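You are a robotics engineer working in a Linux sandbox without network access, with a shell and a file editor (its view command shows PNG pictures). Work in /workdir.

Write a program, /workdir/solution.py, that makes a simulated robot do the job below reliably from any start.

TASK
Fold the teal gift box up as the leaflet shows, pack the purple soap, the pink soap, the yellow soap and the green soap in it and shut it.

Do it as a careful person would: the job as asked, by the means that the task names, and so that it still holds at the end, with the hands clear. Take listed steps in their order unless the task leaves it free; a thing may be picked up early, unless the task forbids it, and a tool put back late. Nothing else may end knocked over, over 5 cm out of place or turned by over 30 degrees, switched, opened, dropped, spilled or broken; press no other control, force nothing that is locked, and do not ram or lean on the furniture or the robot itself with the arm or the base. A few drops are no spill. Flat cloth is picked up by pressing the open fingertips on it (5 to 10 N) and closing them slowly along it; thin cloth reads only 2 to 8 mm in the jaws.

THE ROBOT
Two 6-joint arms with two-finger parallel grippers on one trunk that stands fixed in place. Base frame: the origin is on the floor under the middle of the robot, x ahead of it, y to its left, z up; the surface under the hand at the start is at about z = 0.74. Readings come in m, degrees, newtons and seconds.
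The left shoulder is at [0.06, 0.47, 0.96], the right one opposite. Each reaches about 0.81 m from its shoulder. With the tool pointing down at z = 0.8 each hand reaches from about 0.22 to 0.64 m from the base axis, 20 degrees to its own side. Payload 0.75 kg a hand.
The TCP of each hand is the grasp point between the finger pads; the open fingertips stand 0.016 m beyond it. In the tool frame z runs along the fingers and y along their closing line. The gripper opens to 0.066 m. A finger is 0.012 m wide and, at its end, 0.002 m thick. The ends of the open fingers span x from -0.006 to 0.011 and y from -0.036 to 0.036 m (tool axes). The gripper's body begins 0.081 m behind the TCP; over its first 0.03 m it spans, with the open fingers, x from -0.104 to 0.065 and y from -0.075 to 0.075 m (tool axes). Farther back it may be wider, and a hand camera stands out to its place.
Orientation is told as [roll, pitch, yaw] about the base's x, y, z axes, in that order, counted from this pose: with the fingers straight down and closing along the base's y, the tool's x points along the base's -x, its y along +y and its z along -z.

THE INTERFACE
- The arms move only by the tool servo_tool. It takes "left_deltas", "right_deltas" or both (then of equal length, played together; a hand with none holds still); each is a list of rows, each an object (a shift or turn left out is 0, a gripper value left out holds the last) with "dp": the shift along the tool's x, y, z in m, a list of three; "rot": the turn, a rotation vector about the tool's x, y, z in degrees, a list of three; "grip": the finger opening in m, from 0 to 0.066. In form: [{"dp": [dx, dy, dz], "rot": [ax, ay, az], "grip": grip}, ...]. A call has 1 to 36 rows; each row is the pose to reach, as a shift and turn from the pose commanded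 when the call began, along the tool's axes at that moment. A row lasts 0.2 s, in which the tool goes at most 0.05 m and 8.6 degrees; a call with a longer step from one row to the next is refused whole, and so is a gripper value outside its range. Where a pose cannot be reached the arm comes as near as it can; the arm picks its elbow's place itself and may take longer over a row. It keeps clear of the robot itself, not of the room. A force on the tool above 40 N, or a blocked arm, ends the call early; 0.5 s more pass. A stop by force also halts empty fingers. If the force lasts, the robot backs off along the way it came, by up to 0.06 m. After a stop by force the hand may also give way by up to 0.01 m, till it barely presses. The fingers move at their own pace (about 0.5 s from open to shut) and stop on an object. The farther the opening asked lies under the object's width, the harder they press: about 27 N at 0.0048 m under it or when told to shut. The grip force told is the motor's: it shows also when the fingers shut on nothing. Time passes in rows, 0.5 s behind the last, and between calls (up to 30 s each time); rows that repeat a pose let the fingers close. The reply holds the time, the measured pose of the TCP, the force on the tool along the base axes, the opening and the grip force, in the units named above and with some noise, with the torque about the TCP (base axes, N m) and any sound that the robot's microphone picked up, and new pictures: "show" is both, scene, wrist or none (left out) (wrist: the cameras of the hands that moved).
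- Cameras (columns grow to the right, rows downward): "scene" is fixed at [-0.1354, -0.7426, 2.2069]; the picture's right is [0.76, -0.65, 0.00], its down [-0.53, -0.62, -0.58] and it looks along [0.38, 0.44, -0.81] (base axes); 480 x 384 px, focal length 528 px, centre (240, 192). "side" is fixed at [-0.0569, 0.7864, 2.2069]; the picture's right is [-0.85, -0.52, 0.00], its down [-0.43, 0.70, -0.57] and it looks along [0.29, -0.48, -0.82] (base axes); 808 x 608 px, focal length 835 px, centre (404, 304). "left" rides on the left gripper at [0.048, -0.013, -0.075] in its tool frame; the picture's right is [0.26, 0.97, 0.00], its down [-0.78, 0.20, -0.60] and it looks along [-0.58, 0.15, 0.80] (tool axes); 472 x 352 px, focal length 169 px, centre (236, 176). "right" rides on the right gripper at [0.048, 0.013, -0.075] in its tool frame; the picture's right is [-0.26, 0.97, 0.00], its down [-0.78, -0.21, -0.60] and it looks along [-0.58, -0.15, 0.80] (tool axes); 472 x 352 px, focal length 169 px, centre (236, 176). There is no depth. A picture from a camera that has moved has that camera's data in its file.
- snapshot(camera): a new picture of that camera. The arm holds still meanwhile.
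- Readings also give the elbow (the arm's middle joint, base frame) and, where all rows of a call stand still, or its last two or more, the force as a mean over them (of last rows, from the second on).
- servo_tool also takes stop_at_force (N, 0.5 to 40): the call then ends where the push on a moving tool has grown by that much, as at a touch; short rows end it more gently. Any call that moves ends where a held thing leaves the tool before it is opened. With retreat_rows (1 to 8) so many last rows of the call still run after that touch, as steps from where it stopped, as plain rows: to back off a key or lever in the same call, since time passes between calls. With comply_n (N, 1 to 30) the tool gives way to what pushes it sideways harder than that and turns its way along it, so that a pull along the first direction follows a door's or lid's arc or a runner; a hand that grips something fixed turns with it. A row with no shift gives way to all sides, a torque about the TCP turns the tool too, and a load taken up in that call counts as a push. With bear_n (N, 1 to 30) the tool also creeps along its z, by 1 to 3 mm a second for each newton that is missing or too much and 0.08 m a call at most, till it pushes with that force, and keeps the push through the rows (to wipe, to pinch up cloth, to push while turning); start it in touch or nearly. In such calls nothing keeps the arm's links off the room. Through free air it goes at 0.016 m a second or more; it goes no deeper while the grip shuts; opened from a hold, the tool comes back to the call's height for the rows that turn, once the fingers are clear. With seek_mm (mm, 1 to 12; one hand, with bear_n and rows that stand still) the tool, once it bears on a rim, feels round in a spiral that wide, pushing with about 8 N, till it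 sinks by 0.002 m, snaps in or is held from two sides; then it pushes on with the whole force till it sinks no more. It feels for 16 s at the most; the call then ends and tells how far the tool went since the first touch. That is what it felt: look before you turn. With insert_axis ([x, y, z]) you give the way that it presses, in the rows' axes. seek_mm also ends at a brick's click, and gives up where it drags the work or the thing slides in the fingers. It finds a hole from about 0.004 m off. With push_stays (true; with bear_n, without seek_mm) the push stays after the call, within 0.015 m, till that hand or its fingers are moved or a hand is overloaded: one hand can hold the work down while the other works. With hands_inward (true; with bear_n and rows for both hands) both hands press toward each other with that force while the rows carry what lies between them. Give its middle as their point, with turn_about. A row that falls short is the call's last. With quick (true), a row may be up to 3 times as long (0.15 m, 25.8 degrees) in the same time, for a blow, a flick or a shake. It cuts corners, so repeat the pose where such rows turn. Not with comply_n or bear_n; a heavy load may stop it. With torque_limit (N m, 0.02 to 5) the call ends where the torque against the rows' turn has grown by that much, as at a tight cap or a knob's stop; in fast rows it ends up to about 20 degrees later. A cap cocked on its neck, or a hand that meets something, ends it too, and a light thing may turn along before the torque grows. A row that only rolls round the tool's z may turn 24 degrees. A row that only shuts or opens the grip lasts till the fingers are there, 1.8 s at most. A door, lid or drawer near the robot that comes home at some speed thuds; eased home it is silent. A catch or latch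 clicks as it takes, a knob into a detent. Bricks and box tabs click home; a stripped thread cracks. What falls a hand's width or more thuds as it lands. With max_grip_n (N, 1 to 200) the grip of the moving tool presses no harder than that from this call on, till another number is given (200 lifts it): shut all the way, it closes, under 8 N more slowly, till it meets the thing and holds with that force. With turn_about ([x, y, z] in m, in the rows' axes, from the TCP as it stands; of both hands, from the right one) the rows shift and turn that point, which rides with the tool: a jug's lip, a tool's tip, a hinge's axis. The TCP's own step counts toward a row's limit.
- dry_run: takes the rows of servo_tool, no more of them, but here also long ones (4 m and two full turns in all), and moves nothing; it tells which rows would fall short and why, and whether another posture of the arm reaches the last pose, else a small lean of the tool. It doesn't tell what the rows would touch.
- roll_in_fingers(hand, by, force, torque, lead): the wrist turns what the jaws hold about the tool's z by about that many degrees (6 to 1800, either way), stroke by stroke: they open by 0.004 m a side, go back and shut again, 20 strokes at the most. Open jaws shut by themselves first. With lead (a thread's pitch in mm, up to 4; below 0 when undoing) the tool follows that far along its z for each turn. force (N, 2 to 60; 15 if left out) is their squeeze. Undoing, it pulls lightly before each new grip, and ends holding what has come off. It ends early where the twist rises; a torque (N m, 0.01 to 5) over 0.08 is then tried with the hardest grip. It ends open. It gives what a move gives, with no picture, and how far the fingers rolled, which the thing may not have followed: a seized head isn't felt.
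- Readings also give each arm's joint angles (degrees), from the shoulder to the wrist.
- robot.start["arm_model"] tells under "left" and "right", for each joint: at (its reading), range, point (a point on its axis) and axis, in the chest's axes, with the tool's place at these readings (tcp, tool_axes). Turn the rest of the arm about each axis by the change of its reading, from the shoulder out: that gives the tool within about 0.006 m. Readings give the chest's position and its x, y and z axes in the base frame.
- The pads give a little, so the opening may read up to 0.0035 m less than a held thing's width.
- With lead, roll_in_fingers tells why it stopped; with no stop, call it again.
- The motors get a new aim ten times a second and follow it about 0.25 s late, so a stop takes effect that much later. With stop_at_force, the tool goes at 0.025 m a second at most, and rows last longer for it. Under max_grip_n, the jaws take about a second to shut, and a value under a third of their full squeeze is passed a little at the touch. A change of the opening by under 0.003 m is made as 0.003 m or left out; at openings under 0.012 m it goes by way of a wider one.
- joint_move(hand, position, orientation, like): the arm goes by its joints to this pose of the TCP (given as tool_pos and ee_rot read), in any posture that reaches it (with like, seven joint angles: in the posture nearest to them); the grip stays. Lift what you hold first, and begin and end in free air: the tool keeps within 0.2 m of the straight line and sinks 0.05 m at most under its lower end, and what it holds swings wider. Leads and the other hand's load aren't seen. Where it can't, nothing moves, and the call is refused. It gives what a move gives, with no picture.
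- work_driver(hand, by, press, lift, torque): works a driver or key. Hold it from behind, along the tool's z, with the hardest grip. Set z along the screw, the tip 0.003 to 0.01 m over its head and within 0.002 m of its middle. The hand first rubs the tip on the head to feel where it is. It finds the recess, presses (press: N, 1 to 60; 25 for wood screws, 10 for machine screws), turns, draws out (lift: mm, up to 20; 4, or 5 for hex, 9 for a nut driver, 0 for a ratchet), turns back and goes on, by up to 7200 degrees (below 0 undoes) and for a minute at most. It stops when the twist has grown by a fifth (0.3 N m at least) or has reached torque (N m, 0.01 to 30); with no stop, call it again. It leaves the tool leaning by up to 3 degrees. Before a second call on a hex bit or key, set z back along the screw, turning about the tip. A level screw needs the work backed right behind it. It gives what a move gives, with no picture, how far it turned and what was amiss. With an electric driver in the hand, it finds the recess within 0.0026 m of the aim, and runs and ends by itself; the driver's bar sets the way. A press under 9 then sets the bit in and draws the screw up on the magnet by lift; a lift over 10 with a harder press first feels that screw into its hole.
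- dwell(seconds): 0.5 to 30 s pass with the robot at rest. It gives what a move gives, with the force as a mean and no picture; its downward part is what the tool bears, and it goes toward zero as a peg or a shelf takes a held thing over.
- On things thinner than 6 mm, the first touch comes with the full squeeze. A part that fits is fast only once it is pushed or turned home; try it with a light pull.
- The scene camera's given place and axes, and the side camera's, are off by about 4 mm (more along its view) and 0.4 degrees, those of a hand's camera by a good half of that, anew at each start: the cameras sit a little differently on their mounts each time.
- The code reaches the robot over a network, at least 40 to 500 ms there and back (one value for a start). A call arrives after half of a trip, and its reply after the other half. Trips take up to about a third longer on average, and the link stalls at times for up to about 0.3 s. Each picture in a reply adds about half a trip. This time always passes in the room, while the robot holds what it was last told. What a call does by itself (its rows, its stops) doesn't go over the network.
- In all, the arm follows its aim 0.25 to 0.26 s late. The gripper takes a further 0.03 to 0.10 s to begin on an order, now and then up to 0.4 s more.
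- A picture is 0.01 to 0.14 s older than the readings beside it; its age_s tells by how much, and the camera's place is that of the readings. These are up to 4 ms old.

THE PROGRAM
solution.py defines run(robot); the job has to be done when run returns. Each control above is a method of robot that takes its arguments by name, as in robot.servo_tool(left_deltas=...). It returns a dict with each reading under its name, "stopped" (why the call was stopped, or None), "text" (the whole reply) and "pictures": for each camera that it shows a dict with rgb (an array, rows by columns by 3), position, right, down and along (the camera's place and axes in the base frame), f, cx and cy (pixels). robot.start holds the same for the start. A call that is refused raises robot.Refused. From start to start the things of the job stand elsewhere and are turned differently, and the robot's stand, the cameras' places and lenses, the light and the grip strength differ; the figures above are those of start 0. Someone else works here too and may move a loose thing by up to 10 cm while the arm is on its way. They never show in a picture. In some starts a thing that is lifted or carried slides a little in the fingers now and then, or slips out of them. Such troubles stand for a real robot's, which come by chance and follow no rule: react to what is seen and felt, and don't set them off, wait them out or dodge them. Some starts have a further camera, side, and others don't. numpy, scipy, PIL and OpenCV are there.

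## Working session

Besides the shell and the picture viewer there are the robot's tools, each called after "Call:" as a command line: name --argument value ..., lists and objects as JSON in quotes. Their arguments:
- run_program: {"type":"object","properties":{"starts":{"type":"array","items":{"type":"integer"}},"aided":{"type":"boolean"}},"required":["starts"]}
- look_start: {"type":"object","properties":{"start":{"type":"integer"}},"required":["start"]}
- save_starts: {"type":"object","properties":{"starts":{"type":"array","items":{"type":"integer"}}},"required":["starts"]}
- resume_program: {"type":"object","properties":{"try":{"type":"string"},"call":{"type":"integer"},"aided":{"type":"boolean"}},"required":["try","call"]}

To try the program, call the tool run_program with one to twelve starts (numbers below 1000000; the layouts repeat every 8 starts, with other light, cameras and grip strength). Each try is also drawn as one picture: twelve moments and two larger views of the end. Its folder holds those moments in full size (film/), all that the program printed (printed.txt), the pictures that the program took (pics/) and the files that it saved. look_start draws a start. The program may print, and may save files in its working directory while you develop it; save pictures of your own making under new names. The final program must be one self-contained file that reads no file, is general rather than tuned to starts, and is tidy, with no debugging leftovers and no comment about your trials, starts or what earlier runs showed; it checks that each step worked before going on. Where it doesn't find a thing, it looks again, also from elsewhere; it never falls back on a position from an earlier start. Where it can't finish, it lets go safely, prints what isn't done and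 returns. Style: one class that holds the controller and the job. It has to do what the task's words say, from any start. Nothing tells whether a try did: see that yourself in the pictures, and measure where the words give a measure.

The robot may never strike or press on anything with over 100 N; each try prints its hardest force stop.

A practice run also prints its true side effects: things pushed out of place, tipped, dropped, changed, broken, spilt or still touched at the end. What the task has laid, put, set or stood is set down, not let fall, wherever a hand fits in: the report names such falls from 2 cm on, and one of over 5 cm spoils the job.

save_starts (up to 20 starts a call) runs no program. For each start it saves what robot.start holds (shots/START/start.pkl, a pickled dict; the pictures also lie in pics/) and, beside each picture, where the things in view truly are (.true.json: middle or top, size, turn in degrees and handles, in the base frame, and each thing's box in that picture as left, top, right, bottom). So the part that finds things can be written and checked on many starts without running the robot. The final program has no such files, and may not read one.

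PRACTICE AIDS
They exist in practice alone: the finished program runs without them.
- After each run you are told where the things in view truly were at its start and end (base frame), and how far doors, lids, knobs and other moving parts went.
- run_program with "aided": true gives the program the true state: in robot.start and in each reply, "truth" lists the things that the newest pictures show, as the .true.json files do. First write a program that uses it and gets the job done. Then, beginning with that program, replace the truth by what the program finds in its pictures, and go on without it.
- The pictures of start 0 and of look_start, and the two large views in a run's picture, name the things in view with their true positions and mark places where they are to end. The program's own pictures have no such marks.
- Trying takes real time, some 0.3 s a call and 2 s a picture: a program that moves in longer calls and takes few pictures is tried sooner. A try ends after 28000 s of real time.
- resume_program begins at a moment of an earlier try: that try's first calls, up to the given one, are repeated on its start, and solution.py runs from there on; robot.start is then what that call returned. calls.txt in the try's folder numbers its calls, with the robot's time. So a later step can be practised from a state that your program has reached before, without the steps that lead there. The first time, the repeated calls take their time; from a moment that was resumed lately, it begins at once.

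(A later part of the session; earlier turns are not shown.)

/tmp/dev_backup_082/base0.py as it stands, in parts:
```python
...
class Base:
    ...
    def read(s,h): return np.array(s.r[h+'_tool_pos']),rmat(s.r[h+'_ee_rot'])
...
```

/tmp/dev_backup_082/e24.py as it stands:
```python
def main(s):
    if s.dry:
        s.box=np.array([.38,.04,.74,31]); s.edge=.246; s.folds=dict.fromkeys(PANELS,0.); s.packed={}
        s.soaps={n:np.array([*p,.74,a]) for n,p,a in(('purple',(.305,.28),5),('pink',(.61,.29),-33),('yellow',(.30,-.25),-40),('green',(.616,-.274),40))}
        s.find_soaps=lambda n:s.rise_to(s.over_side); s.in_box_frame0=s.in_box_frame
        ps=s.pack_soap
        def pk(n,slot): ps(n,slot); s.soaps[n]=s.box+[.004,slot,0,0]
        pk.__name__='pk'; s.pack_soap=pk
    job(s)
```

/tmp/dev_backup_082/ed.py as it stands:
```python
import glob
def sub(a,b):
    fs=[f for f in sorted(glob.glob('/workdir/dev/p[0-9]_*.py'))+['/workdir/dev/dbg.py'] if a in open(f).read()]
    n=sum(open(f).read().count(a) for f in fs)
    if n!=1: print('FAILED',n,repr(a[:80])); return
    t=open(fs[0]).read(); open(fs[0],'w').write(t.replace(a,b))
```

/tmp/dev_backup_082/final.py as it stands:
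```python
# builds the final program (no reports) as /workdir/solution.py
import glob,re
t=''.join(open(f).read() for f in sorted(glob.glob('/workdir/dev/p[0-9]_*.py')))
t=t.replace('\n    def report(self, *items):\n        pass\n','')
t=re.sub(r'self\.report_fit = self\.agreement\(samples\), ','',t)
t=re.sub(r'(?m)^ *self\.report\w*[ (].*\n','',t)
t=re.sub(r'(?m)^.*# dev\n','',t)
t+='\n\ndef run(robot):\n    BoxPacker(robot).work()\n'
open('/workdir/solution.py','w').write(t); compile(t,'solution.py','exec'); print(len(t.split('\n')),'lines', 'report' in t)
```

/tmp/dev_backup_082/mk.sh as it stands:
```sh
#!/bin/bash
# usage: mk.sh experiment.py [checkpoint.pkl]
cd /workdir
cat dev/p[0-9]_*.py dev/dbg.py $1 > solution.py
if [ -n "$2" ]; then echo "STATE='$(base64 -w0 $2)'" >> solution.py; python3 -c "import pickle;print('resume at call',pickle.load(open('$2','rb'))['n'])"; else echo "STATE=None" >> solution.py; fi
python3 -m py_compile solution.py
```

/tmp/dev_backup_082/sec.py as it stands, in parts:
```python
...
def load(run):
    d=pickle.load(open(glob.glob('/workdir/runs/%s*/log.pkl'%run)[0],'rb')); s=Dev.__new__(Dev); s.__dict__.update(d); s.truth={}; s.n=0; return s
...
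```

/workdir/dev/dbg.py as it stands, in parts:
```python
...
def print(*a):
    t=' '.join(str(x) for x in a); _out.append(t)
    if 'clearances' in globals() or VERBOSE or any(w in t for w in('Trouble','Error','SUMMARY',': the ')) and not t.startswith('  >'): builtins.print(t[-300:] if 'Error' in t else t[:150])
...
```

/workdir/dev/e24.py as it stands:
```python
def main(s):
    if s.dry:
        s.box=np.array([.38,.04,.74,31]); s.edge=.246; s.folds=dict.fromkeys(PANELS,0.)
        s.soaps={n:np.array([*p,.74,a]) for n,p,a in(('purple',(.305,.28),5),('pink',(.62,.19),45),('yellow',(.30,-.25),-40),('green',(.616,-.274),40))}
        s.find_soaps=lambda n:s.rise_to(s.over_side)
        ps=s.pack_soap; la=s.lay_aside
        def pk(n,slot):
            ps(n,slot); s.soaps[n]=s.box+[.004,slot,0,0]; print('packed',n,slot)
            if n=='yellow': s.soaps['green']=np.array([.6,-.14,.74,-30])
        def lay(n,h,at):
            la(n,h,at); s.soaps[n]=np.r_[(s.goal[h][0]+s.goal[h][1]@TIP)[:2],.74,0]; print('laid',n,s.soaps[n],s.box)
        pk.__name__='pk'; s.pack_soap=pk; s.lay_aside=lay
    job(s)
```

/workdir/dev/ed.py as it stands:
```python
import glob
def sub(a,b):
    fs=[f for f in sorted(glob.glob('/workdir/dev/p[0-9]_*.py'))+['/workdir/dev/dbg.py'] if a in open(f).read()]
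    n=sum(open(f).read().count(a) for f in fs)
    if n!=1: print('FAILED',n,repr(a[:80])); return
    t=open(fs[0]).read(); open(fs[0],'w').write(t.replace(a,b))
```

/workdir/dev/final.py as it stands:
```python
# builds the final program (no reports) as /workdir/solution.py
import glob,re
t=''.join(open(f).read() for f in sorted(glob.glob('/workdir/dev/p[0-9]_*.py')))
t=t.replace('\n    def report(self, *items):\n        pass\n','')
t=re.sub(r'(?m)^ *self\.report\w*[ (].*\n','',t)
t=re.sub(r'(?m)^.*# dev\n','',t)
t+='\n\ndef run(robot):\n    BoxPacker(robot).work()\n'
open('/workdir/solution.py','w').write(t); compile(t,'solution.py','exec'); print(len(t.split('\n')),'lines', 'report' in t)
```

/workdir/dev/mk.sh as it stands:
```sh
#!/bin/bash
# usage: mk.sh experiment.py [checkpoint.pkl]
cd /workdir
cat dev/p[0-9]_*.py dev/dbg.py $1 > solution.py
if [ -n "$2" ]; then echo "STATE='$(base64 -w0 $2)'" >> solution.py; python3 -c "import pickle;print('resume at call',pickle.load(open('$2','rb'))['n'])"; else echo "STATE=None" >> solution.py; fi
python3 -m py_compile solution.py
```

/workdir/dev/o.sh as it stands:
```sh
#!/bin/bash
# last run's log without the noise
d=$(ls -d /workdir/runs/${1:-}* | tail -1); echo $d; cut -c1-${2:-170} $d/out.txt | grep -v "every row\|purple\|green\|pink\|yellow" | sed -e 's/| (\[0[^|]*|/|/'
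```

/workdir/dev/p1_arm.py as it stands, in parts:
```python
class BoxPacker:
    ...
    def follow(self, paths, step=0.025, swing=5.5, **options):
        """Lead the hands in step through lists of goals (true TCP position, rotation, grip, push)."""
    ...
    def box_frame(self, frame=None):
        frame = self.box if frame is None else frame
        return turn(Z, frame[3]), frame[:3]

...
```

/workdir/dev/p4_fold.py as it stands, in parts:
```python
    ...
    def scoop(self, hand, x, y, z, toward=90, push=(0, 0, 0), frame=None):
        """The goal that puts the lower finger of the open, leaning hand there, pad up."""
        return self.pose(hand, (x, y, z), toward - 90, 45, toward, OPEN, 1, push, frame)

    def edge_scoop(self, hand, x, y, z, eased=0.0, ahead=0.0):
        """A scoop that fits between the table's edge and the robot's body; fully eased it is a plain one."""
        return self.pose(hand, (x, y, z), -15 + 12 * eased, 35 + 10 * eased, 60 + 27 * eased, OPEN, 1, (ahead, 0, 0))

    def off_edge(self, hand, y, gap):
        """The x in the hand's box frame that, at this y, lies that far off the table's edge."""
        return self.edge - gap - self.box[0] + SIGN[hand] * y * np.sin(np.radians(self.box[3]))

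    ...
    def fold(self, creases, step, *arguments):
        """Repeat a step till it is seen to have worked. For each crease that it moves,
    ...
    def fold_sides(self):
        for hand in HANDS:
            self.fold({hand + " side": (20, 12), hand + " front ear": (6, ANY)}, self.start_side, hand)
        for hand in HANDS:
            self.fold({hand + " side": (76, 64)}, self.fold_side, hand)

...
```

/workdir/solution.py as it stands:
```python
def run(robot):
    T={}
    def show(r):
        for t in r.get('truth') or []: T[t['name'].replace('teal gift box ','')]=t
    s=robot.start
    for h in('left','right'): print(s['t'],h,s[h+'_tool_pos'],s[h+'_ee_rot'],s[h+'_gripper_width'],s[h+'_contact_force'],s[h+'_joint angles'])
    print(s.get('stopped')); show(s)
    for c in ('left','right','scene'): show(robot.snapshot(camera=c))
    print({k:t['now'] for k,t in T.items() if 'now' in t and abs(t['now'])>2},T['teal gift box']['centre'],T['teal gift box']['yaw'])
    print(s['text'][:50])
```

Call:
resume_program --try "131_start77" --call 70 --aided true

```text
start 77: the program ran to its end; ended at 157 s after 3 calls; force stops 0; side effects: gift is still touched; gift left front ear is still touched; picture: runs/136_start77/film.png
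truly, at the start (base frame, m): teal gift box middle [0.403, 0.03, 0.741], turned -87.0 degrees; purple soap middle [0.4, 0.305, 0.749], turned -98.0 degrees; teal gift box inside top [0.404, 0.03, 0.743], turned -87.0 degrees; pink soap middle [0.583, 0.272, 0.749], turned -66.0 degrees; yellow soap middle [0.308, -0.215, 0.749], turned -73.0 degrees; green soap middle [0.587, -0.198, 0.749], turned -85.0 degrees; teal gift box left side middle [0.395, 0.162, 0.741], turned to 0.0 degrees (shut 90.0, open 0.0); teal gift box left front ear middle [0.314, 0.157, 0.741], turned to 0.0 degrees (shut 90.0, open 0.0); teal gift box left back ear middle [0.474, 0.166, 0.741], turned to 0.0 degrees (shut 90.0, open 0.0); teal gift box right front ear middle [0.329, -0.106, 0.741], turned to 0.0 degrees (shut 90.0, open 0.0); teal gift box right side middle [0.41, -0.102, 0.741], turned to 0.0 degrees (shut 90.0, open 0.0); teal gift box front wall middle [0.323, 0.025, 0.741], turned to -0.0 degrees (shut 90.0, open 0.0); teal gift box wall top middle [0.299, 0.024, 0.741], turned to -0.0 degrees (shut 90.0, open 0.0); teal gift box back wall middle [0.482, 0.034, 0.741], turned to -0.0 degrees (shut 90.0, open 0.0); teal gift box left lid wing middle [0.552, 0.161, 0.741], turned to 0.0 degrees (shut 90.0, open 0.0); teal gift box inner wall middle [0.276, 0.023, 0.741], turned to -0.0 degrees (shut 90.0, open 0.0)
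truly, at the end (base frame, m): teal gift box middle [0.298, 0.005, 0.741], turned -90.0 degrees; purple soap middle [0.4, 0.305, 0.749], turned -98.0 degrees; teal gift box inside top [0.299, 0.005, 0.743], turned -90.0 degrees; pink soap middle [0.583, 0.272, 0.749], turned -66.0 degrees; yellow soap middle [0.319, -0.245, 0.749], turned -90.0 degrees; green soap middle [0.558, -0.244, 0.749], turned -89.0 degrees; teal gift box left front ear middle [0.227, 0.126, 0.769], turned to 53.9 degrees (shut 90.0, open 0.0); teal gift box front wall middle [0.218, 0.005, 0.741], turned to -0.0 degrees (shut 90.0, open 0.0); teal gift box left side middle [0.297, 0.136, 0.75], turned to 25.3 degrees (shut 90.0, open 0.0); teal gift box back wall middle [0.377, 0.005, 0.741], turned to -0.0 degrees (shut 90.0, open 0.0); teal gift box wall top middle [0.194, 0.005, 0.741], turned to -0.0 degrees (shut 90.0, open 0.0); teal gift box inner wall middle [0.171, 0.005, 0.741], turned to -0.0 degrees (shut 90.0, open 0.0); teal gift box right side middle [0.298, -0.127, 0.742], turned to 0.0 degrees (shut 90.0, open 0.0); teal gift box right front ear middle [0.216, -0.127, 0.742], turned to 0.0 degrees (shut 90.0, open 0.0); teal gift box right back ear middle [0.377, -0.126, 0.742], turned to 0.0 degrees (shut 90.0, open 0.0); teal gift box left back ear middle [0.376, 0.135, 0.75], turned to 0.0 degrees (shut 90.0, open 0.0)
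truly, parts that move: teal gift box left side turns from 90 (shut) to 0 (open) degrees: 0 at the start, 0 to 25.3 on the way, 25.3 at the end; teal gift box left front ear turns from 90 (shut) to 0 (open) degrees: 0 at the start, 0 to 53.9 on the way, 53.9 at the end; teal gift box left back ear turns from 90 (shut) to 0 (open) degrees: 0 at the start, 0 to 0 on the way, 0 at the end; teal gift box right front ear turns from 90 (shut) to 0 (open) degrees: 0 at the start, 0 to 0 on the way, 0 at the end; teal gift box right side turns from 90 (shut) to 0 (open) degrees: 0 at the start, 0 to 0 on the way, 0 at the end; teal gift box front wall turns from 90 (shut) to 0 (open) degrees: -0 at the start, -0 to -0 on the way, -0 at the end; teal gift box wall top turns from 90 (shut) to 0 (open) degrees: -0 at the start, -0 to -0 on the way, -0 at the end; teal gift box back wall turns from 90 (shut) to 0 (open) degrees: -0 at the start, -0.1 to -0 on the way, -0 at the end
155.1 left [0.2238, 0.124, 0.7899] [-33.4, 8.4, -17.3] 0.0645 [-0.7, 4.7, -10.2] [48.5, 23.7, 0.0, 124.9, 62.5, 37.1, -19.7]
155.1 right [0.2967, -0.0041, 0.7668] [3.2, -26.9, 81.1] 0.0499 [-4.7, -7.1, 16.9] [58.1, 38.2, 0.0, 97.5, 33.5, 24.3, -52.2]
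None
{'left front ear': 53.8, 'left side': 25.1} [0.298, 0.005, 0.741] -90.0
t: 155.1
left_tool_pos: [0.2238, 0.124, 0.7899]
le
```

```bash
cd /workdir/dev; python3 - <<'E'
from ed import sub
sub('''        """Bend a side up a little by its front ear, which hangs over the table's edge."""
        def at(y, z):
            return self.edge_scoop(hand, self.off_edge(hand, y, 0.028), y, z)
''','''        """Bend a side up a little: the finger gets under it by way of its front ear, which hangs over the edge."""
        def at(y, z, gap=0.028):
            return self.edge_scoop(hand, self.off_edge(hand, y, gap), y, z)
''')
sub('''        self.follow({hand: [at(0.165, -0.008), at(0.143, -0.008), at(0.137, 0.008), at(0.131, 0.022)]}, step=0.005)
''','''        self.follow({hand: [at(0.165, -0.008), at(0.143, -0.008), at(0.138, 0.006), at(0.136, 0.012, 0.013),
                            at(0.133, 0.019, 0.005)]}, step=0.005)
''')
sub('''[at(0.14, 0.005), at(0.17, 0.005)]''','''[at(0.14, 0.009, 0.01), at(0.17, 0.009, 0.02)]''')
E
cd ..; cat > dev/e_sides2.py <<'E'
def main(s):
    for hand in HANDS:
        s.fold({hand + " side": (20, 12), hand + " front ear": (6, ANY)}, s.start_side, hand)
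    for hand in HANDS:
        s.fold({hand + " side": (76, 64)}, s.fold_side, hand)
E
dev/mk.sh dev/e24.py runs/004_start5/ck_cal.pkl; python3 dev/dry.py 2>&1 | cut -c1-160 | head -20;  dev/mk.sh dev/e_sides2.py runs/135_start86/ck_1.pkl
```

```text
resume at call 8
  !! call 15 lay_aside lay {'left j6': 15}
laid pink [0.556 0.28  0.74  0.   ] [ 0.38  0.04  0.74 31.  ]
  !! call 32 travel approach {'left stand': 4}
  !! call 36 start_side attempt {'left stand': -2}
  !! call 41 both rise_to {'right finger/base': 9}
  !! call 45 travel approach {'right stand': 4}
  !! call 49 start_side attempt {'right stand': -2}
  !! call 54 both rise_to {'left finger/base': 8}
  !! call 67 both rise_to {'right finger/base': 9}
  !! call 79 both rise_to {'left finger/base': 8}
  !! call 87 travel approach {'left stand': 7}
  !! call 98 travel approach {'right stand': 7}
  !! call 112 travel approach {'left stand': 1}
  !! call 116 hold_down raise_front {'right body/right side': 4}
  !! call 117 raise_front attempt {'left stand': -5}
  !! call 124 both rise_to {'right finger/base': 9}
  !! call 137 travel roll_front {'left stand': 9}
  !! call 138 roll_front lock_front {'left j6': 20}
  !! call 168 both rise_to {'left finger/top': 8, 'right finger/top': 9}
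  !! call 176 get_under fold_flap {'right j6': 15}
resume at call 31
```

Call:
resume_program --try "135_start86" --call 31 --aided true

```text
start 86: the program ran to its end; ended at 258 s after 96 calls; force stops 0; side effects: none; picture: runs/137_start86/film.png
truly, at the start (base frame, m): teal gift box middle [0.401, 0.014, 0.741], turned -93.0 degrees; purple soap middle [0.382, 0.235, 0.749], turned -72.0 degrees; teal gift box inside top [0.403, 0.014, 0.743], turned -93.0 degrees; pink soap middle [0.556, 0.277, 0.749], turned -66.0 degrees; yellow soap middle [0.467, -0.233, 0.749], turned -88.0 degrees; green soap middle [0.616, -0.274, 0.749], turned -95.0 degrees; teal gift box left front ear middle [0.327, 0.15, 0.741], turned to 0.0 degrees (shut 90.0, open 0.0); teal gift box left side middle [0.409, 0.146, 0.741], turned to 0.0 degrees (shut 90.0, open 0.0); teal gift box front wall middle [0.322, 0.018, 0.741], turned to -0.0 degrees (shut 90.0, open 0.0); teal gift box wall top middle [0.298, 0.02, 0.741], turned to -0.0 degrees (shut 90.0, open 0.0); teal gift box inner wall middle [0.274, 0.021, 0.741], turned to -0.0 degrees (shut 90.0, open 0.0); teal gift box right front ear middle [0.313, -0.113, 0.741], turned to 0.0 degrees (shut 90.0, open 0.0); teal gift box right side middle [0.394, -0.118, 0.741], turned to 0.0 degrees (shut 90.0, open 0.0); teal gift box left back ear middle [0.487, 0.141, 0.741], turned to 0.0 degrees (shut 90.0, open 0.0); teal gift box back wall middle [0.481, 0.009, 0.741], turned to -0.0 degrees (shut 90.0, open 0.0); teal gift box right back ear middle [0.473, -0.122, 0.741], turned to 0.0 degrees (shut 90.0, open 0.0)
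truly, at the end (base frame, m): teal gift box middle [0.302, -0.001, 0.742], turned -89.0 degrees; purple soap middle [0.311, 0.251, 0.749], turned -89.0 degrees; teal gift box inside top [0.304, -0.001, 0.743], turned -89.0 degrees; pink soap middle [0.556, 0.277, 0.749], turned -66.0 degrees; yellow soap middle [0.467, -0.233, 0.749], turned -88.0 degrees; green soap middle [0.616, -0.274, 0.749], turned -95.0 degrees; teal gift box right back ear middle [0.384, -0.114, 0.761], turned to 0.0 degrees (shut 90.0, open 0.0); teal gift box left back ear middle [0.378, 0.117, 0.761], turned to 0.0 degrees (shut 90.0, open 0.0); teal gift box right side middle [0.305, -0.117, 0.762], turned to 78.3 degrees (shut 90.0, open 0.0); teal gift box left side middle [0.299, 0.115, 0.762], turned to 77.6 degrees (shut 90.0, open 0.0); teal gift box left lid wing middle [0.456, 0.125, 0.742], turned to 0.0 degrees (shut 90.0, open 0.0); teal gift box right lid wing middle [0.462, -0.119, 0.742], turned to 0.0 degrees (shut 90.0, open 0.0); teal gift box right front ear middle [0.224, -0.118, 0.762], turned to 1.6 degrees (shut 90.0, open 0.0); teal gift box left front ear middle [0.218, 0.112, 0.762], turned to 1.7 degrees (shut 90.0, open 0.0); teal gift box back wall middle [0.382, 0.001, 0.742], turned to -0.0 degrees (shut 90.0, open 0.0); teal gift box lid middle [0.456, 0.003, 0.742], turned to 0.0 degrees (shut 90.0, open 0.0)
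truly, parts that move: teal gift box left front ear turns from 90 (shut) to 0 (open) degrees: 0 at the start, 0 to 15.9 on the way, 1.7 at the end; teal gift box left side turns from 90 (shut) to 0 (open) degrees: 0 at the start, -0.1 to 131.3 on the way, 77.6 at the end; teal gift box front wall turns from 90 (shut) to 0 (open) degrees: -0 at the start, -1 to -0 on the way, -1 at the end; teal gift box wall top turns from 90 (shut) to 0 (open) degrees: -0 at the start, -0 to -0 on the way, -0 at the end; teal gift box inner wall turns from 90 (shut) to 0 (open) degrees: -0 at the start, -0 to -0 on the way, -0 at the end; teal gift box right front ear turns from 90 (shut) to 0 (open) degrees: 0 at the start, 0 to 15.4 on the way, 1.6 at the end; teal gift box right side turns from 90 (shut) to 0 (open) degrees: 0 at the start, 0 to 132.4 on the way, 78.3 at the end; teal gift box left back ear turns from 90 (shut) to 0 (open) degrees: 0 at the start, 0 to 0 on the way, 0 at the end
SUMMARY done 0 calls 127 back=-0 front=-1 inner=-0 lbe=0 lfe=2 ls=78 lw=0 lid=0 rbe=0 rfe=2 rs=78 rw=0 top=-0
```

```bash
cd /workdir; dev/o.sh | grep -v "app:"; dev/o.sh 135_start86 | grep "side"
```

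```text
/workdir/runs/137_start86
41 ins:shift_box a0.98 mv [ 2 -2  1] err [-0.7  1.5 -0.1] 
52 side started | lfe=16 ls=32 | err L [-5  6 -5] R [ 7 -4  1] Ft 0.2 -1.3
58 ins:fold a0.98 mv [ 7 -2 -4] err [-2.4  2.3 -0.3] ls=15~1(14.6) lfe=-2~6(4.0)
68 ins:shift_box a0.98 mv [ 0 -3  1] err [-0.9  2.  -0.1] 
79 side started | lfe=4 ls=14 rfe=15 rs=29 | err L [7 4 1] R [-5 -8 -7] Ft -1.2 -0.1
85 ins:fold a0.98 mv [6 2 4] err [-2.2  0.7 -0.1] rs=14~1(12.6) rfe=-4~4(3.7)
95 ins:shift_box a0.98 mv [-1 -2  0] err [-2.2  1.3  0.1] 
103 steer | ls=112 rfe=4 rs=11 | err L [-1  0  0] R [1 1 3] Ft -1.1 -0.0
104 steer | ls=122 | err L [-1  0  0] R [1 1 3] Ft -1.0 -0.1
105 steer | lfe=2 ls=128 | err L [-1  0  0] R [1 1 3] Ft -1.1 -0.1
106 steer |  | err L [-1  0  0] R [1 1 3] Ft -1.1 -0.1
107 side over | ls=131 | err L [-1 -1 -1] R [1 1 3] Ft -0.8 -0.0
111 ins:fold a0.98 mv [0 0 0] err [-3.   0.4  0. ] ls=68~7(77.6)
119 steer | ls=78 rs=112 | err L [ 0 -2  3] R [ 0 -1 -1] Ft -0.1 -1.2
120 steer | rs=122 | err L [ 0 -2  3] R [ 0 -1 -1] Ft -0.1 -1.1
121 steer | rs=127 | err L [ 0 -2  3] R [ 0 -2 -1] Ft -0.1 -1.3
122 steer | rfe=2 rs=130 | err L [ 0 -2  3] R [ 0 -1 -1] Ft -0.1 -1.3
123 side over | rs=132 | err L [ 1 -2  3] R [ 0  0 -2] Ft -0.1 -1.1
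127 ins:fold a0.99 mv [ 0 -3  0] err [-1.9 -0.  -0. ] rs=78~3(78.3)
SUMMARY done 0 calls 127 back=-0 front=-1 inner=-0 lbe=0 lfe=2 ls=78 lw=0 lid=0 rbe=0 rfe=2 rs=78 rw=0 top=-0
45 app:start_side a0.99 mv [ 1 -1  0] err [-1.   1.1 -0. ] 
52 side started | lfe=22 ls=39 | err L [ 1  6 -3] R [ 1 -1  2] Ft -1.5 -0.2
62 app:start_side a0.99 mv [-1  0  0] err [-2.8  2.  -0.2] 
69 side started | lfe=8 ls=18 rfe=56 rs=25 | err L [0 0 2] R [ 3 -6 -3] Ft -0.0 -1.5
```

```bash
cd /workdir/dev; python3 - <<'E'
from ed import sub
sub('''        """Bend a side up a little: the finger gets under it by way of its front ear, which hangs over the edge."""
        def at(y, z, gap=0.028):
            return self.edge_scoop(hand, self.off_edge(hand, y, gap), y, z)
''','''        """Wedge a side up a little by its front ear, which hangs over the table's edge."""
        def at(y, z):
            return self.edge_scoop(hand, self.off_edge(hand, y, 0.028), y, z)
''')
sub('''        self.follow({hand: [at(0.165, -0.008), at(0.143, -0.008), at(0.138, 0.006), at(0.136, 0.012, 0.013),
                            at(0.133, 0.019, 0.005)]}, step=0.005)
''','''        self.follow({hand: [at(0.165, -0.008), at(0.143, -0.008), at(0.133, 0.002), at(0.123, 0.011)]}, step=0.005)
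''')
sub('''[at(0.14, 0.009, 0.01), at(0.17, 0.009, 0.02)]''','''[at(0.14, 0.005), at(0.17, 0.005)]''')
E
cd ..; cat > dev/e_sides2.py <<'E'
def main(s):
    for hand in HANDS:
        s.fold({hand + " side": (20, 12), hand + " front ear": (6, ANY)}, s.start_side, hand)
E
dev/mk.sh dev/e_sides2.py runs/135_start86/ck_1.pkl
```

```text
resume at call 31
```

Call:
resume_program --try "135_start86" --call 31 --aided true

```text
start 86: the program ran to its end; ended at 274 s after 114 calls; force stops 0; side effects: none; picture: runs/138_start86/film.png
truly, at the start (base frame, m): teal gift box middle [0.401, 0.014, 0.741], turned -93.0 degrees; purple soap middle [0.382, 0.235, 0.749], turned -72.0 degrees; teal gift box inside top [0.403, 0.014, 0.743], turned -93.0 degrees; pink soap middle [0.556, 0.277, 0.749], turned -66.0 degrees; yellow soap middle [0.467, -0.233, 0.749], turned -88.0 degrees; green soap middle [0.616, -0.274, 0.749], turned -95.0 degrees; teal gift box left front ear middle [0.327, 0.15, 0.741], turned to 0.0 degrees (shut 90.0, open 0.0); teal gift box left side middle [0.409, 0.146, 0.741], turned to 0.0 degrees (shut 90.0, open 0.0); teal gift box front wall middle [0.322, 0.018, 0.741], turned to -0.0 degrees (shut 90.0, open 0.0); teal gift box wall top middle [0.298, 0.02, 0.741], turned to -0.0 degrees (shut 90.0, open 0.0); teal gift box inner wall middle [0.274, 0.021, 0.741], turned to -0.0 degrees (shut 90.0, open 0.0); teal gift box right front ear middle [0.313, -0.113, 0.741], turned to 0.0 degrees (shut 90.0, open 0.0); teal gift box right side middle [0.394, -0.118, 0.741], turned to 0.0 degrees (shut 90.0, open 0.0); teal gift box left back ear middle [0.487, 0.141, 0.741], turned to 0.0 degrees (shut 90.0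, open 0.0); teal gift box back wall middle [0.481, 0.009, 0.741], turned to -0.0 degrees (shut 90.0, open 0.0); teal gift box right back ear middle [0.473, -0.122, 0.741], turned to 0.0 degrees (shut 90.0, open 0.0)
truly, at the end (base frame, m): teal gift box middle [0.297, 0.003, 0.742], turned -88.0 degrees; purple soap middle [0.311, 0.251, 0.749], turned -89.0 degrees; teal gift box inside top [0.298, 0.003, 0.743], turned -88.0 degrees; pink soap middle [0.556, 0.277, 0.749], turned -66.0 degrees; yellow soap middle [0.467, -0.233, 0.749], turned -88.0 degrees; green soap middle [0.616, -0.274, 0.749], turned -95.0 degrees; teal gift box left back ear middle [0.372, 0.137, 0.742], turned to 0.0 degrees (shut 90.0, open 0.0); teal gift box right back ear middle [0.379, -0.127, 0.742], turned to 0.0 degrees (shut 90.0, open 0.0); teal gift box left lid wing middle [0.45, 0.129, 0.742], turned to 0.0 degrees (shut 90.0, open 0.0); teal gift box right lid wing middle [0.457, -0.115, 0.742], turned to 0.0 degrees (shut 90.0, open 0.0); teal gift box right side middle [0.3, -0.129, 0.742], turned to 0.1 degrees (shut 90.0, open 0.0); teal gift box left side middle [0.293, 0.135, 0.742], turned to 0.9 degrees (shut 90.0, open 0.0); teal gift box back wall middle [0.376, 0.005, 0.742], turned to -0.0 degrees (shut 90.0, open 0.0); teal gift box right front ear middle [0.219, -0.131, 0.742], turned to 0.0 degrees (shut 90.0, open 0.0); teal gift box left front ear middle [0.212, 0.133, 0.742], turned to 1.2 degrees (shut 90.0, open 0.0); teal gift box lid middle [0.451, 0.007, 0.742], turned to 0.0 degrees (shut 90.0, open 0.0)
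truly, parts that move: teal gift box left front ear turns from 90 (shut) to 0 (open) degrees: 0 at the start, 0 to 3.9 on the way, 1.2 at the end; teal gift box left side turns from 90 (shut) to 0 (open) degrees: 0 at the start, -0.1 to 12.8 on the way, 0.9 at the end; teal gift box front wall turns from 90 (shut) to 0 (open) degrees: -0 at the start, -0.1 to -0 on the way, -0.1 at the end; teal gift box wall top turns from 90 (shut) to 0 (open) degrees: -0 at the start, -0 to -0 on the way, -0 at the end; teal gift box inner wall turns from 90 (shut) to 0 (open) degrees: -0 at the start, -0 to -0 on the way, -0 at the end; teal gift box right front ear turns from 90 (shut) to 0 (open) degrees: 0 at the start, 0 to 0 on the way, 0 at the end; teal gift box right side turns from 90 (shut) to 0 (open) degrees: 0 at the start, 0 to 0.1 on the way, 0.1 at the end; teal gift box left back ear turns from 90 (shut) to 0 (open) degrees: 0 at the start, 0 to 0 on the way, 0 at the end
Trouble the left side does not stay folded
SUMMARY done 0 calls 145 back=-0 front=-0 inner=-0 lbe=0 lfe=1 ls=1 lw=0 lid=0 rbe=0 rfe=0 rs=0 rw=0 top=-0 tuck=-0
```

```bash
cd /workdir; dev/o.sh | grep -v "app:"
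```

```text
/workdir/runs/138_start86
41 ins:shift_box a0.98 mv [ 3 -2  1] err [-2.2  2.  -0.2] 
52 side started | lfe=3 ls=12 | err L [  2  19 -12] R [ 4 -3  2] Ft -3.8 -1.1
58 ins:fold a0.98 mv [4 2 1] err [-1.9  2.4 -0.1] ls=4~1(1.0) lfe=7~5(0.5)
61 loo:attempt a0.99 mv [ 1 -1  0] err [-1.4  1.5 -0. ] ls=3~1(1.0) lfe=6~4(0.5)
72 ins:shift_box a0.99 mv [ 1 -1  0] err [-1.1  2.6 -0.4] 
83 side started |  | err L [  2  20 -13] R [ 3 -3  2] Ft -4.0 -0.7
89 ins:fold a0.99 mv [3 3 0] err [-2.   2.5 -0.1] ls=4~1(1.0) lfe=7~5(1.0)
92 loo:attempt a0.99 mv [ 1 -1  0] err [-1.2  1.6 -0. ] ls=3~1(1.0) lfe=7~4(1.0)
104 side started |  | err L [  2  18 -12] R [ 3 -2  3] Ft -4.0 -0.7
110 ins:fold a0.99 mv [4 1 0] err [-1.3  2.4 -0.3] ls=4~1(1.1) lfe=8~4(1.5)
113 loo:attempt a0.99 mv [ 0 -1  0] err [-0.9  1.6 -0.2] ls=3~1(1.1) lfe=7~3(1.5)
124 ins:shift_box a0.98 mv [2 0 0] err [-1.2  2.1 -0.4] 
135 side started |  | err L [  2  19 -12] R [ 3 -3  2] Ft -3.9 -0.7
141 ins:fold a0.98 mv [1 2 0] err [-3.3  2.2 -0.2] ls=3~1(0.9) lfe=7~3(1.2)
144 loo:attempt a0.99 mv [ 1 -1  0] err [-2.   1.2 -0. ] ls=3~1(0.9) lfe=7~3(1.2)
Trouble the left side does not stay folded
SUMMARY done 0 calls 145 back=-0 front=-0 inner=-0 lbe=0 lfe=1 ls=1 lw=0 lid=0 rbe=0 rfe=0 rs=0 rw=0 top=-0 tuck=-0
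```

```bash
cd /workdir/dev; python3 - <<'E'
from ed import sub
sub('''Wedge a side up a little by''','''Bend a side up a little by''')
sub('''at(0.133, 0.002), at(0.123, 0.011)]}''','''at(0.137, 0.008), at(0.131, 0.022)]}''')
E
cd ..; cat > /tmp/c9.py <<'E'
import sys; sys.argv=['x']; __name__='lg'; exec(open('/workdir/dev/sec.py').read())
import re
R=[]
for f in sorted(glob.glob('/workdir/runs/*/out.txt')):
    run=f.split('/')[-2]
    if not (75<=int(run[:3])<=135): continue
    t=open(f).read(); ns=[int(m) for m in re.findall(r'^(\d+) side started',t,re.M)]
    e=re.search(r'true edge ([\d.]+)',t)
    if not ns: continue
    s=load(run)
    for n in ns:
        try:
            at(s,n-2 ); 
            h=max(HANDS,key=lambda h:s.tip(h,1)[1])
            at(s,n); p=s.tip(h,1); A,o=s.box_frame(); w=(o+A@(p*[1,SIGN[h],1]))[0]-s.tdelta[0]
            R.append((round(p[0]*1000+55.7,1),run,h[0],(p[1:]*1000).round(),round(s.folds[h+' side']),round(s.folds[h+' front ear']),'tipx %.3f'%w,'box %.3f'%(s.box[0]-s.tdelta[0]),'edge',e and e.group(1)[:6]))
        except Exception as x: pass
for r in sorted(R,key=lambda r:r[0]): print(*r)
E
python3 /tmp/c9.py
```

```text
-23.1 097_start42 r [133.  19.] 37 20 tipx 0.225 box 0.300 edge 0.2489
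-23.0 097_start42 l [136.  17.] 37 20 tipx 0.225 box 0.302 edge 0.2489
-22.7 097_start44 r [131.  20.] 41 23 tipx 0.220 box 0.298 edge 0.2483
-22.0 102_start1060 l [135.  18.] 40 28 tipx 0.219 box 0.300 edge 0.2479
-21.9 080_start11 r [136.  19.] 38 26 tipx 0.217 box 0.295 edge 0.2474
-21.8 080_start14 r [133.  18.] 36 23 tipx 0.223 box 0.300 edge 0.2477
-21.4 102_start1036 l [138.  19.] 38 22 tipx 0.220 box 0.296 edge 0.2480
-21.4 102_start42 r [134.  19.] 38 24 tipx 0.221 box 0.299 edge 0.2482
-21.3 076_start8 r [135.  18.] 37 21 tipx 0.220 box 0.297 edge 0.2464
-21.3 090_start34 r [132.  21.] 41 27 tipx 0.220 box 0.300 edge 0.2486
-21.1 130_start2049 l [133.  19.] 40 20 tipx 0.220 box 0.296 edge 0.2478
-21.0 082_start18 l [136.  18.] 38 22 tipx 0.222 box 0.297 edge 0.2480
-20.9 080_start14 l [134.  20.] 43 25 tipx 0.221 box 0.298 edge 0.2477
-20.7 102_start1008 l [131.  20.] 42 24 tipx 0.219 box 0.295 edge 0.2473
-20.6 080_start12 r [133.  19.] 38 20 tipx 0.221 box 0.296 edge 0.2479
-20.6 102_start1036 r [132.  19.] 40 20 tipx 0.220 box 0.297 edge 0.2480
-20.5 080_start13 r [132.  21.] 40 30 tipx 0.220 box 0.297 edge 0.2493
-20.5 082_start18 r [132.  21.] 42 25 tipx 0.222 box 0.299 edge 0.2480
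-20.5 102_start42 l [136.  18.] 37 20 tipx 0.222 box 0.297 edge 0.2482
-20.3 080_start12 l [135.  19.] 44 20 tipx 0.219 box 0.295 edge 0.2479
-20.3 097_start44 l [137.  19.] 40 22 tipx 0.220 box 0.296 edge 0.2483
-20.3 102_start1073 r [136.  19.] 32 46 tipx 0.221 box 0.298 edge 0.2481
-20.2 080_start9 r [137.  18.] 36 21 tipx 0.221 box 0.296 edge 0.2483
-20.1 080_start10 r [136.  18.] 34 21 tipx 0.223 box 0.298 edge 0.2490
-20.1 102_start1002 l [136.  18.] 38 22 tipx 0.222 box 0.297 edge 0.2489
-20.1 102_start1059 l [135.  19.] 27 52 tipx 0.218 box 0.295 edge 0.2476
-20.0 082_start21 l [137.  18.] 38 17 tipx 0.225 box 0.298 edge 0.2493
-20.0 082_start21 r [135.  18.] 35 24 tipx 0.221 box 0.299 edge 0.2493
-19.9 080_start10 l [136.  17.] 36 20 tipx 0.221 box 0.297 edge 0.2490
-19.9 082_start20 r [131.  20.] 43 19 tipx 0.220 box 0.296 edge 0.2478
-19.9 082_start22 r [134.  18.] 36 24 tipx 0.221 box 0.296 edge 0.2479
-19.8 082_start17 r [135.  20.] 41 25 tipx 0.223 box 0.299 edge 0.2488
-19.8 090_start34 l [134.  19.] 41 22 tipx 0.226 box 0.298 edge 0.2486
-19.8 102_start1059 r [136.  19.] 37 29 tipx 0.221 box 0.296 edge 0.2476
-19.7 102_start39 r [133.  21.] 36 34 tipx 0.219 box 0.294 edge 0.2471
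-19.6 135_start86 r [134.  19.] 25 56 tipx 0.222 box 0.296 edge 0.2479
-19.5 080_start9 l [135.  18.] 37 20 tipx 0.220 box 0.295 edge 0.2483
-19.5 086_start32 r [136.  18.] 34 25 tipx 0.221 box 0.295 edge 0.2466
-19.5 130_start2049 r [135.  20.] 42 23 tipx 0.221 box 0.297 edge 0.2478
-19.4 082_start19 l [132.  20.] 41 24 tipx 0.219 box 0.295 edge 0.2481
-19.3 082_start17 l [134.  19.] 38 25 tipx 0.224 box 0.298 edge 0.2488
-19.1 082_start20 l [136.  20.] 42 21 tipx 0.221 box 0.295 edge 0.2478
-19.1 090_start37 r [135.  19.] 37 26 tipx 0.220 box 0.296 edge 0.2495
-19.1 102_start39 l [136.  19.] 39 18 tipx 0.219 box 0.294 edge 0.2471
-19.0 097_start39 r [134.  19.] 38 24 tipx 0.220 box 0.294 edge 0.2473
-19.0 102_start1073 l [136.  18.] 36 20 tipx 0.223 box 0.297 edge 0.2481
-18.9 082_start23 l [138.  16.] 33 21 tipx 0.219 box 0.294 edge 0.2474
-18.8 135_start77 r [132.  21.] 40 29 tipx 0.224 box 0.298 edge 0.2500
-18.7 080_start11 l [136.  17.] 36 18 tipx 0.220 box 0.294 edge 0.2474
-18.7 082_start24 l [135.  19.] 39 21 tipx 0.221 box 0.293 edge 0.2469
-18.7 102_start1002 r [133.  20.] 40 24 tipx 0.223 box 0.298 edge 0.2489
-18.6 080_start13 l [137.  19.] 38 21 tipx 0.223 box 0.296 edge 0.2493
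-18.6 086_start32 l [134.  20.] 40 22 tipx 0.220 box 0.294 edge 0.2466
-18.5 135_start77 l [139.  17.] 33 24 tipx 0.222 box 0.297 edge 0.2500
-18.4 082_start23 r [134.  21.] 32 50 tipx 0.221 box 0.295 edge 0.2474
-18.3 082_start22 l [137.  19.] 39 19 tipx 0.221 box 0.295 edge 0.2479
-18.0 108_start123460 l [139.  20.] 38 27 tipx 0.221 box 0.294 edge 0.2483
-17.9 135_start86 l [137.  19.] 39 22 tipx 0.220 box 0.296 edge 0.2479
-17.8 080_start15 r [134.  20.] 39 27 tipx 0.220 box 0.294 edge 0.2475
-17.7 130_start63 r [133.  19.] 35 36 tipx 0.221 box 0.293 edge 0.2474
-17.6 080_start15 l [136.  18.] 40 20 tipx 0.221 box 0.294 edge 0.2475
-17.6 080_start16 r [136.  19.] 36 27 tipx 0.220 box 0.293 edge 0.2476
-17.6 097_start39 l [135.  20.] 41 20 tipx 0.220 box 0.294 edge 0.2473
-17.6 102_start1008 r [134.  20.] 42 19 tipx 0.222 box 0.295 edge 0.2473
-17.3 082_start24 r [135.  19.] 40 22 tipx 0.220 box 0.294 edge 0.2469
-17.3 108_start123460 r [133.  18.] 40 14 tipx 0.220 box 0.294 edge 0.2483
-17.2 090_start37 l [139.  18.] 37 18 tipx 0.222 box 0.294 edge 0.2495
-17.1 082_start19 r [135.  20.] 44 23 tipx 0.224 box 0.296 edge 0.2481
-17.0 076_start8 l [133.  21.] 45 14 tipx 0.222 box 0.295 edge 0.2464
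-16.0 102_start1060 r [137.  16.] 34 12 tipx 0.223 box 0.292 edge 0.2479
-15.6 130_start63 l [137.  19.] 41 15 tipx 0.220 box 0.293 edge 0.2474
-14.6 080_start16 l [131.  20.] 49 9 tipx 0.221 box 0.292 edge 0.2476
```

```bash
cd /workdir/dev; python3 - <<'E'
from ed import sub
sub('''self.off_edge(hand, y, 0.028), y, z)''','''self.off_edge(hand, y, 0.024), y, z)''')
sub('''        self.follow({hand: [self.scoop(hand, 0, 0.163, 0.004)] + arc(range(10, 101, 10), 2.5)}, step=0.01)
''','''        under = [self.scoop(hand, 0, y, 0.003) for y in (0.163, 0.147)]
        self.follow({hand: under + arc(range(10, 101, 10), 2.5)}, step=0.01)
''')
sub('''" side": (20, 12)''','''" side": (20, 10)''')
E
cd ..; cat > dev/e_sides2.py <<'E'
def main(s):
    s.fold_sides()
E
dev/mk.sh dev/e_sides2.py runs/135_start86/ck_1.pkl
```

```text
resume at call 31
```

Call:
resume_program --try "135_start86" --call 31 --aided true

```text
start 86: the program ran to its end; ended at 219 s after 76 calls; force stops 0; side effects: none; picture: runs/139_start86/film.png
truly, at the start (base frame, m): teal gift box middle [0.401, 0.014, 0.741], turned -93.0 degrees; purple soap middle [0.382, 0.235, 0.749], turned -72.0 degrees; teal gift box inside top [0.403, 0.014, 0.743], turned -93.0 degrees; pink soap middle [0.556, 0.277, 0.749], turned -66.0 degrees; yellow soap middle [0.467, -0.233, 0.749], turned -88.0 degrees; green soap middle [0.616, -0.274, 0.749], turned -95.0 degrees; teal gift box left front ear middle [0.327, 0.15, 0.741], turned to 0.0 degrees (shut 90.0, open 0.0); teal gift box left side middle [0.409, 0.146, 0.741], turned to 0.0 degrees (shut 90.0, open 0.0); teal gift box front wall middle [0.322, 0.018, 0.741], turned to -0.0 degrees (shut 90.0, open 0.0); teal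 gift box wall top middle [0.298, 0.02, 0.741], turned to -0.0 degrees (shut 90.0, open 0.0); teal gift box inner wall middle [0.274, 0.021, 0.741], turned to -0.0 degrees (shut 90.0, open 0.0); teal gift box right front ear middle [0.313, -0.113, 0.741], turned to 0.0 degrees (shut 90.0, open 0.0); teal gift box right side middle [0.394, -0.118, 0.741], turned to 0.0 degrees (shut 90.0, open 0.0); teal gift box left back ear middle [0.487, 0.141, 0.741], turned to 0.0 degrees (shut 90.0, open 0.0); teal gift box back wall middle [0.481, 0.009, 0.741], turned to -0.0 degrees (shut 90.0, open 0.0); teal gift box right back ear middle [0.473, -0.122, 0.741], turned to 0.0 degrees (shut 90.0, open 0.0)
truly, at the end (base frame, m): teal gift box middle [0.298, 0.002, 0.742], turned -88.0 degrees; purple soap middle [0.311, 0.251, 0.749], turned -89.0 degrees; teal gift box inside top [0.3, 0.002, 0.743], turned -88.0 degrees; pink soap middle [0.556, 0.277, 0.749], turned -66.0 degrees; yellow soap middle [0.467, -0.233, 0.749], turned -88.0 degrees; green soap middle [0.616, -0.274, 0.749], turned -95.0 degrees; teal gift box right back ear middle [0.38, -0.112, 0.761], turned to 0.0 degrees (shut 90.0, open 0.0); teal gift box left back ear middle [0.374, 0.12, 0.761], turned to 0.0 degrees (shut 90.0, open 0.0); teal gift box right side middle [0.301, -0.114, 0.762], turned to 77.1 degrees (shut 90.0, open 0.0); teal gift box left side middle [0.295, 0.118, 0.762], turned to 77.6 degrees (shut 90.0, open 0.0); teal gift box left lid wing middle [0.451, 0.128, 0.742], turned to 0.0 degrees (shut 90.0, open 0.0); teal gift box right lid wing middle [0.458, -0.115, 0.742], turned to 0.0 degrees (shut 90.0, open 0.0); teal gift box right front ear middle [0.22, -0.115,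 0.762], turned to 4.4 degrees (shut 90.0, open 0.0); teal gift box left front ear middle [0.213, 0.115, 0.761], turned to 0.2 degrees (shut 90.0, open 0.0); teal gift box back wall middle [0.378, 0.004, 0.742], turned to -0.0 degrees (shut 90.0, open 0.0); teal gift box lid middle [0.452, 0.006, 0.742], turned to 0.0 degrees (shut 90.0, open 0.0)
truly, parts that move: teal gift box left front ear turns from 90 (shut) to 0 (open) degrees: 0 at the start, 0 to 7.3 on the way, 0.2 at the end; teal gift box left side turns from 90 (shut) to 0 (open) degrees: 0 at the start, 0 to 131.4 on the way, 77.6 at the end; teal gift box front wall turns from 90 (shut) to 0 (open) degrees: -0 at the start, -2.5 to -0 on the way, -1.8 at the end; teal gift box wall top turns from 90 (shut) to 0 (open) degrees: -0 at the start, -0 to -0 on the way, -0 at the end; teal gift box inner wall turns from 90 (shut) to 0 (open) degrees: -0 at the start, -0 to -0 on the way, -0 at the end; teal gift box right front ear turns from 90 (shut) to 0 (open) degrees: 0 at the start, 0 to 19.5 on the way, 4.4 at the end; teal gift box right side turns from 90 (shut) to 0 (open) degrees: 0 at the start, 0 to 130.5 on the way, 77.1 at the end; teal gift box left back ear turns from 90 (shut) to 0 (open) degrees: 0 at the start, 0 to 0 on the way, 0 at the end
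SUMMARY done 0 calls 107 back=-0 front=-2 inner=-0 lbe=0 lfe=0 ls=78 lw=0 lid=0 rbe=0 rfe=4 rs=77 rw=0 top=-0 tuck=0
```

```bash
cd /workdir; dev/o.sh | grep -v "app:\|steer"
```

```text
/workdir/runs/139_start86
41 ins:shift_box a0.98 mv [ 2 -1  1] err [-1.1  1.7 -0.1] 
52 side started | lfe=7 ls=43 | err L [ 1  6 -3] R [ 2 -1  1] Ft -1.3 -0.3
58 ins:fold a0.99 mv [ 0  4 -1] err [-1.2  2.9 -0.3] ls=23~1(21.0) lfe=9~4(1.3)
69 side started | lfe=1 ls=21 rfe=20 rs=37 | err L [2 2 1] R [ 1 -7 -5] Ft -0.5 -1.1
75 ins:fold a0.99 mv [ 0 -2  0] err [-2.7  1.2 -0. ] rs=19~1(17.2) rfe=13~5(7.1)
87 side over | ls=131 | err L [ 0 -1  0] R [1 1 3] Ft -0.5 -0.0
91 ins:fold a0.98 mv [1 2 0] err [-2.3  0.9  0.1] ls=72~5(77.7)
103 side over | rs=130 | err L [0 0 2] R [-1 -1 -2] Ft -0.3 -1.2
107 ins:fold a0.98 mv [-1 -3  0] err [-2.5  0.7  0.1] rs=77~3(77.1)
SUMMARY done 0 calls 107 back=-0 front=-2 inner=-0 lbe=0 lfe=0 ls=78 lw=0 lid=0 rbe=0 rfe=4 rs=77 rw=0 top=-0 tuck=0
```

```bash
cd /workdir && python3 dev/final.py && awk 'length>120' solution.py; wc -l solution.py; diff solution.py dev/final_131.py; cp solution.py dev/final_140.py
```

```text
1628 lines False
1627 solution.py
540,545c540
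<         stopped = self.call("dwell", seconds=seconds)["stopped"]
<         if stopped:
<             for hand in HANDS:
<                 self.set_adrift(hand)
<                 self.resync(hand)
<             raise Trouble("the arm was " + stopped)
---
>         self.call("dwell", seconds=seconds)
1075c1070
<             return self.edge_scoop(hand, self.off_edge(hand, y, 0.024), y, z)
---
>             return self.edge_scoop(hand, self.off_edge(hand, y, 0.028), y, z)
1090,1091c1085
<         under = [self.scoop(hand, 0, y, 0.003) for y in (0.163, 0.147)]
<         self.follow({hand: under + arc(range(10, 101, 10), 2.5)}, step=0.01)
---
>         self.follow({hand: [self.scoop(hand, 0, 0.163, 0.004)] + arc(range(10, 101, 10), 2.5)}, step=0.01)
1572c1566
<             self.fold({hand + " side": (20, 10), hand + " front ear": (6, ANY)}, self.start_side, hand)
---
>             self.fold({hand + " side": (20, 12), hand + " front ear": (6, ANY)}, self.start_side, hand)
```

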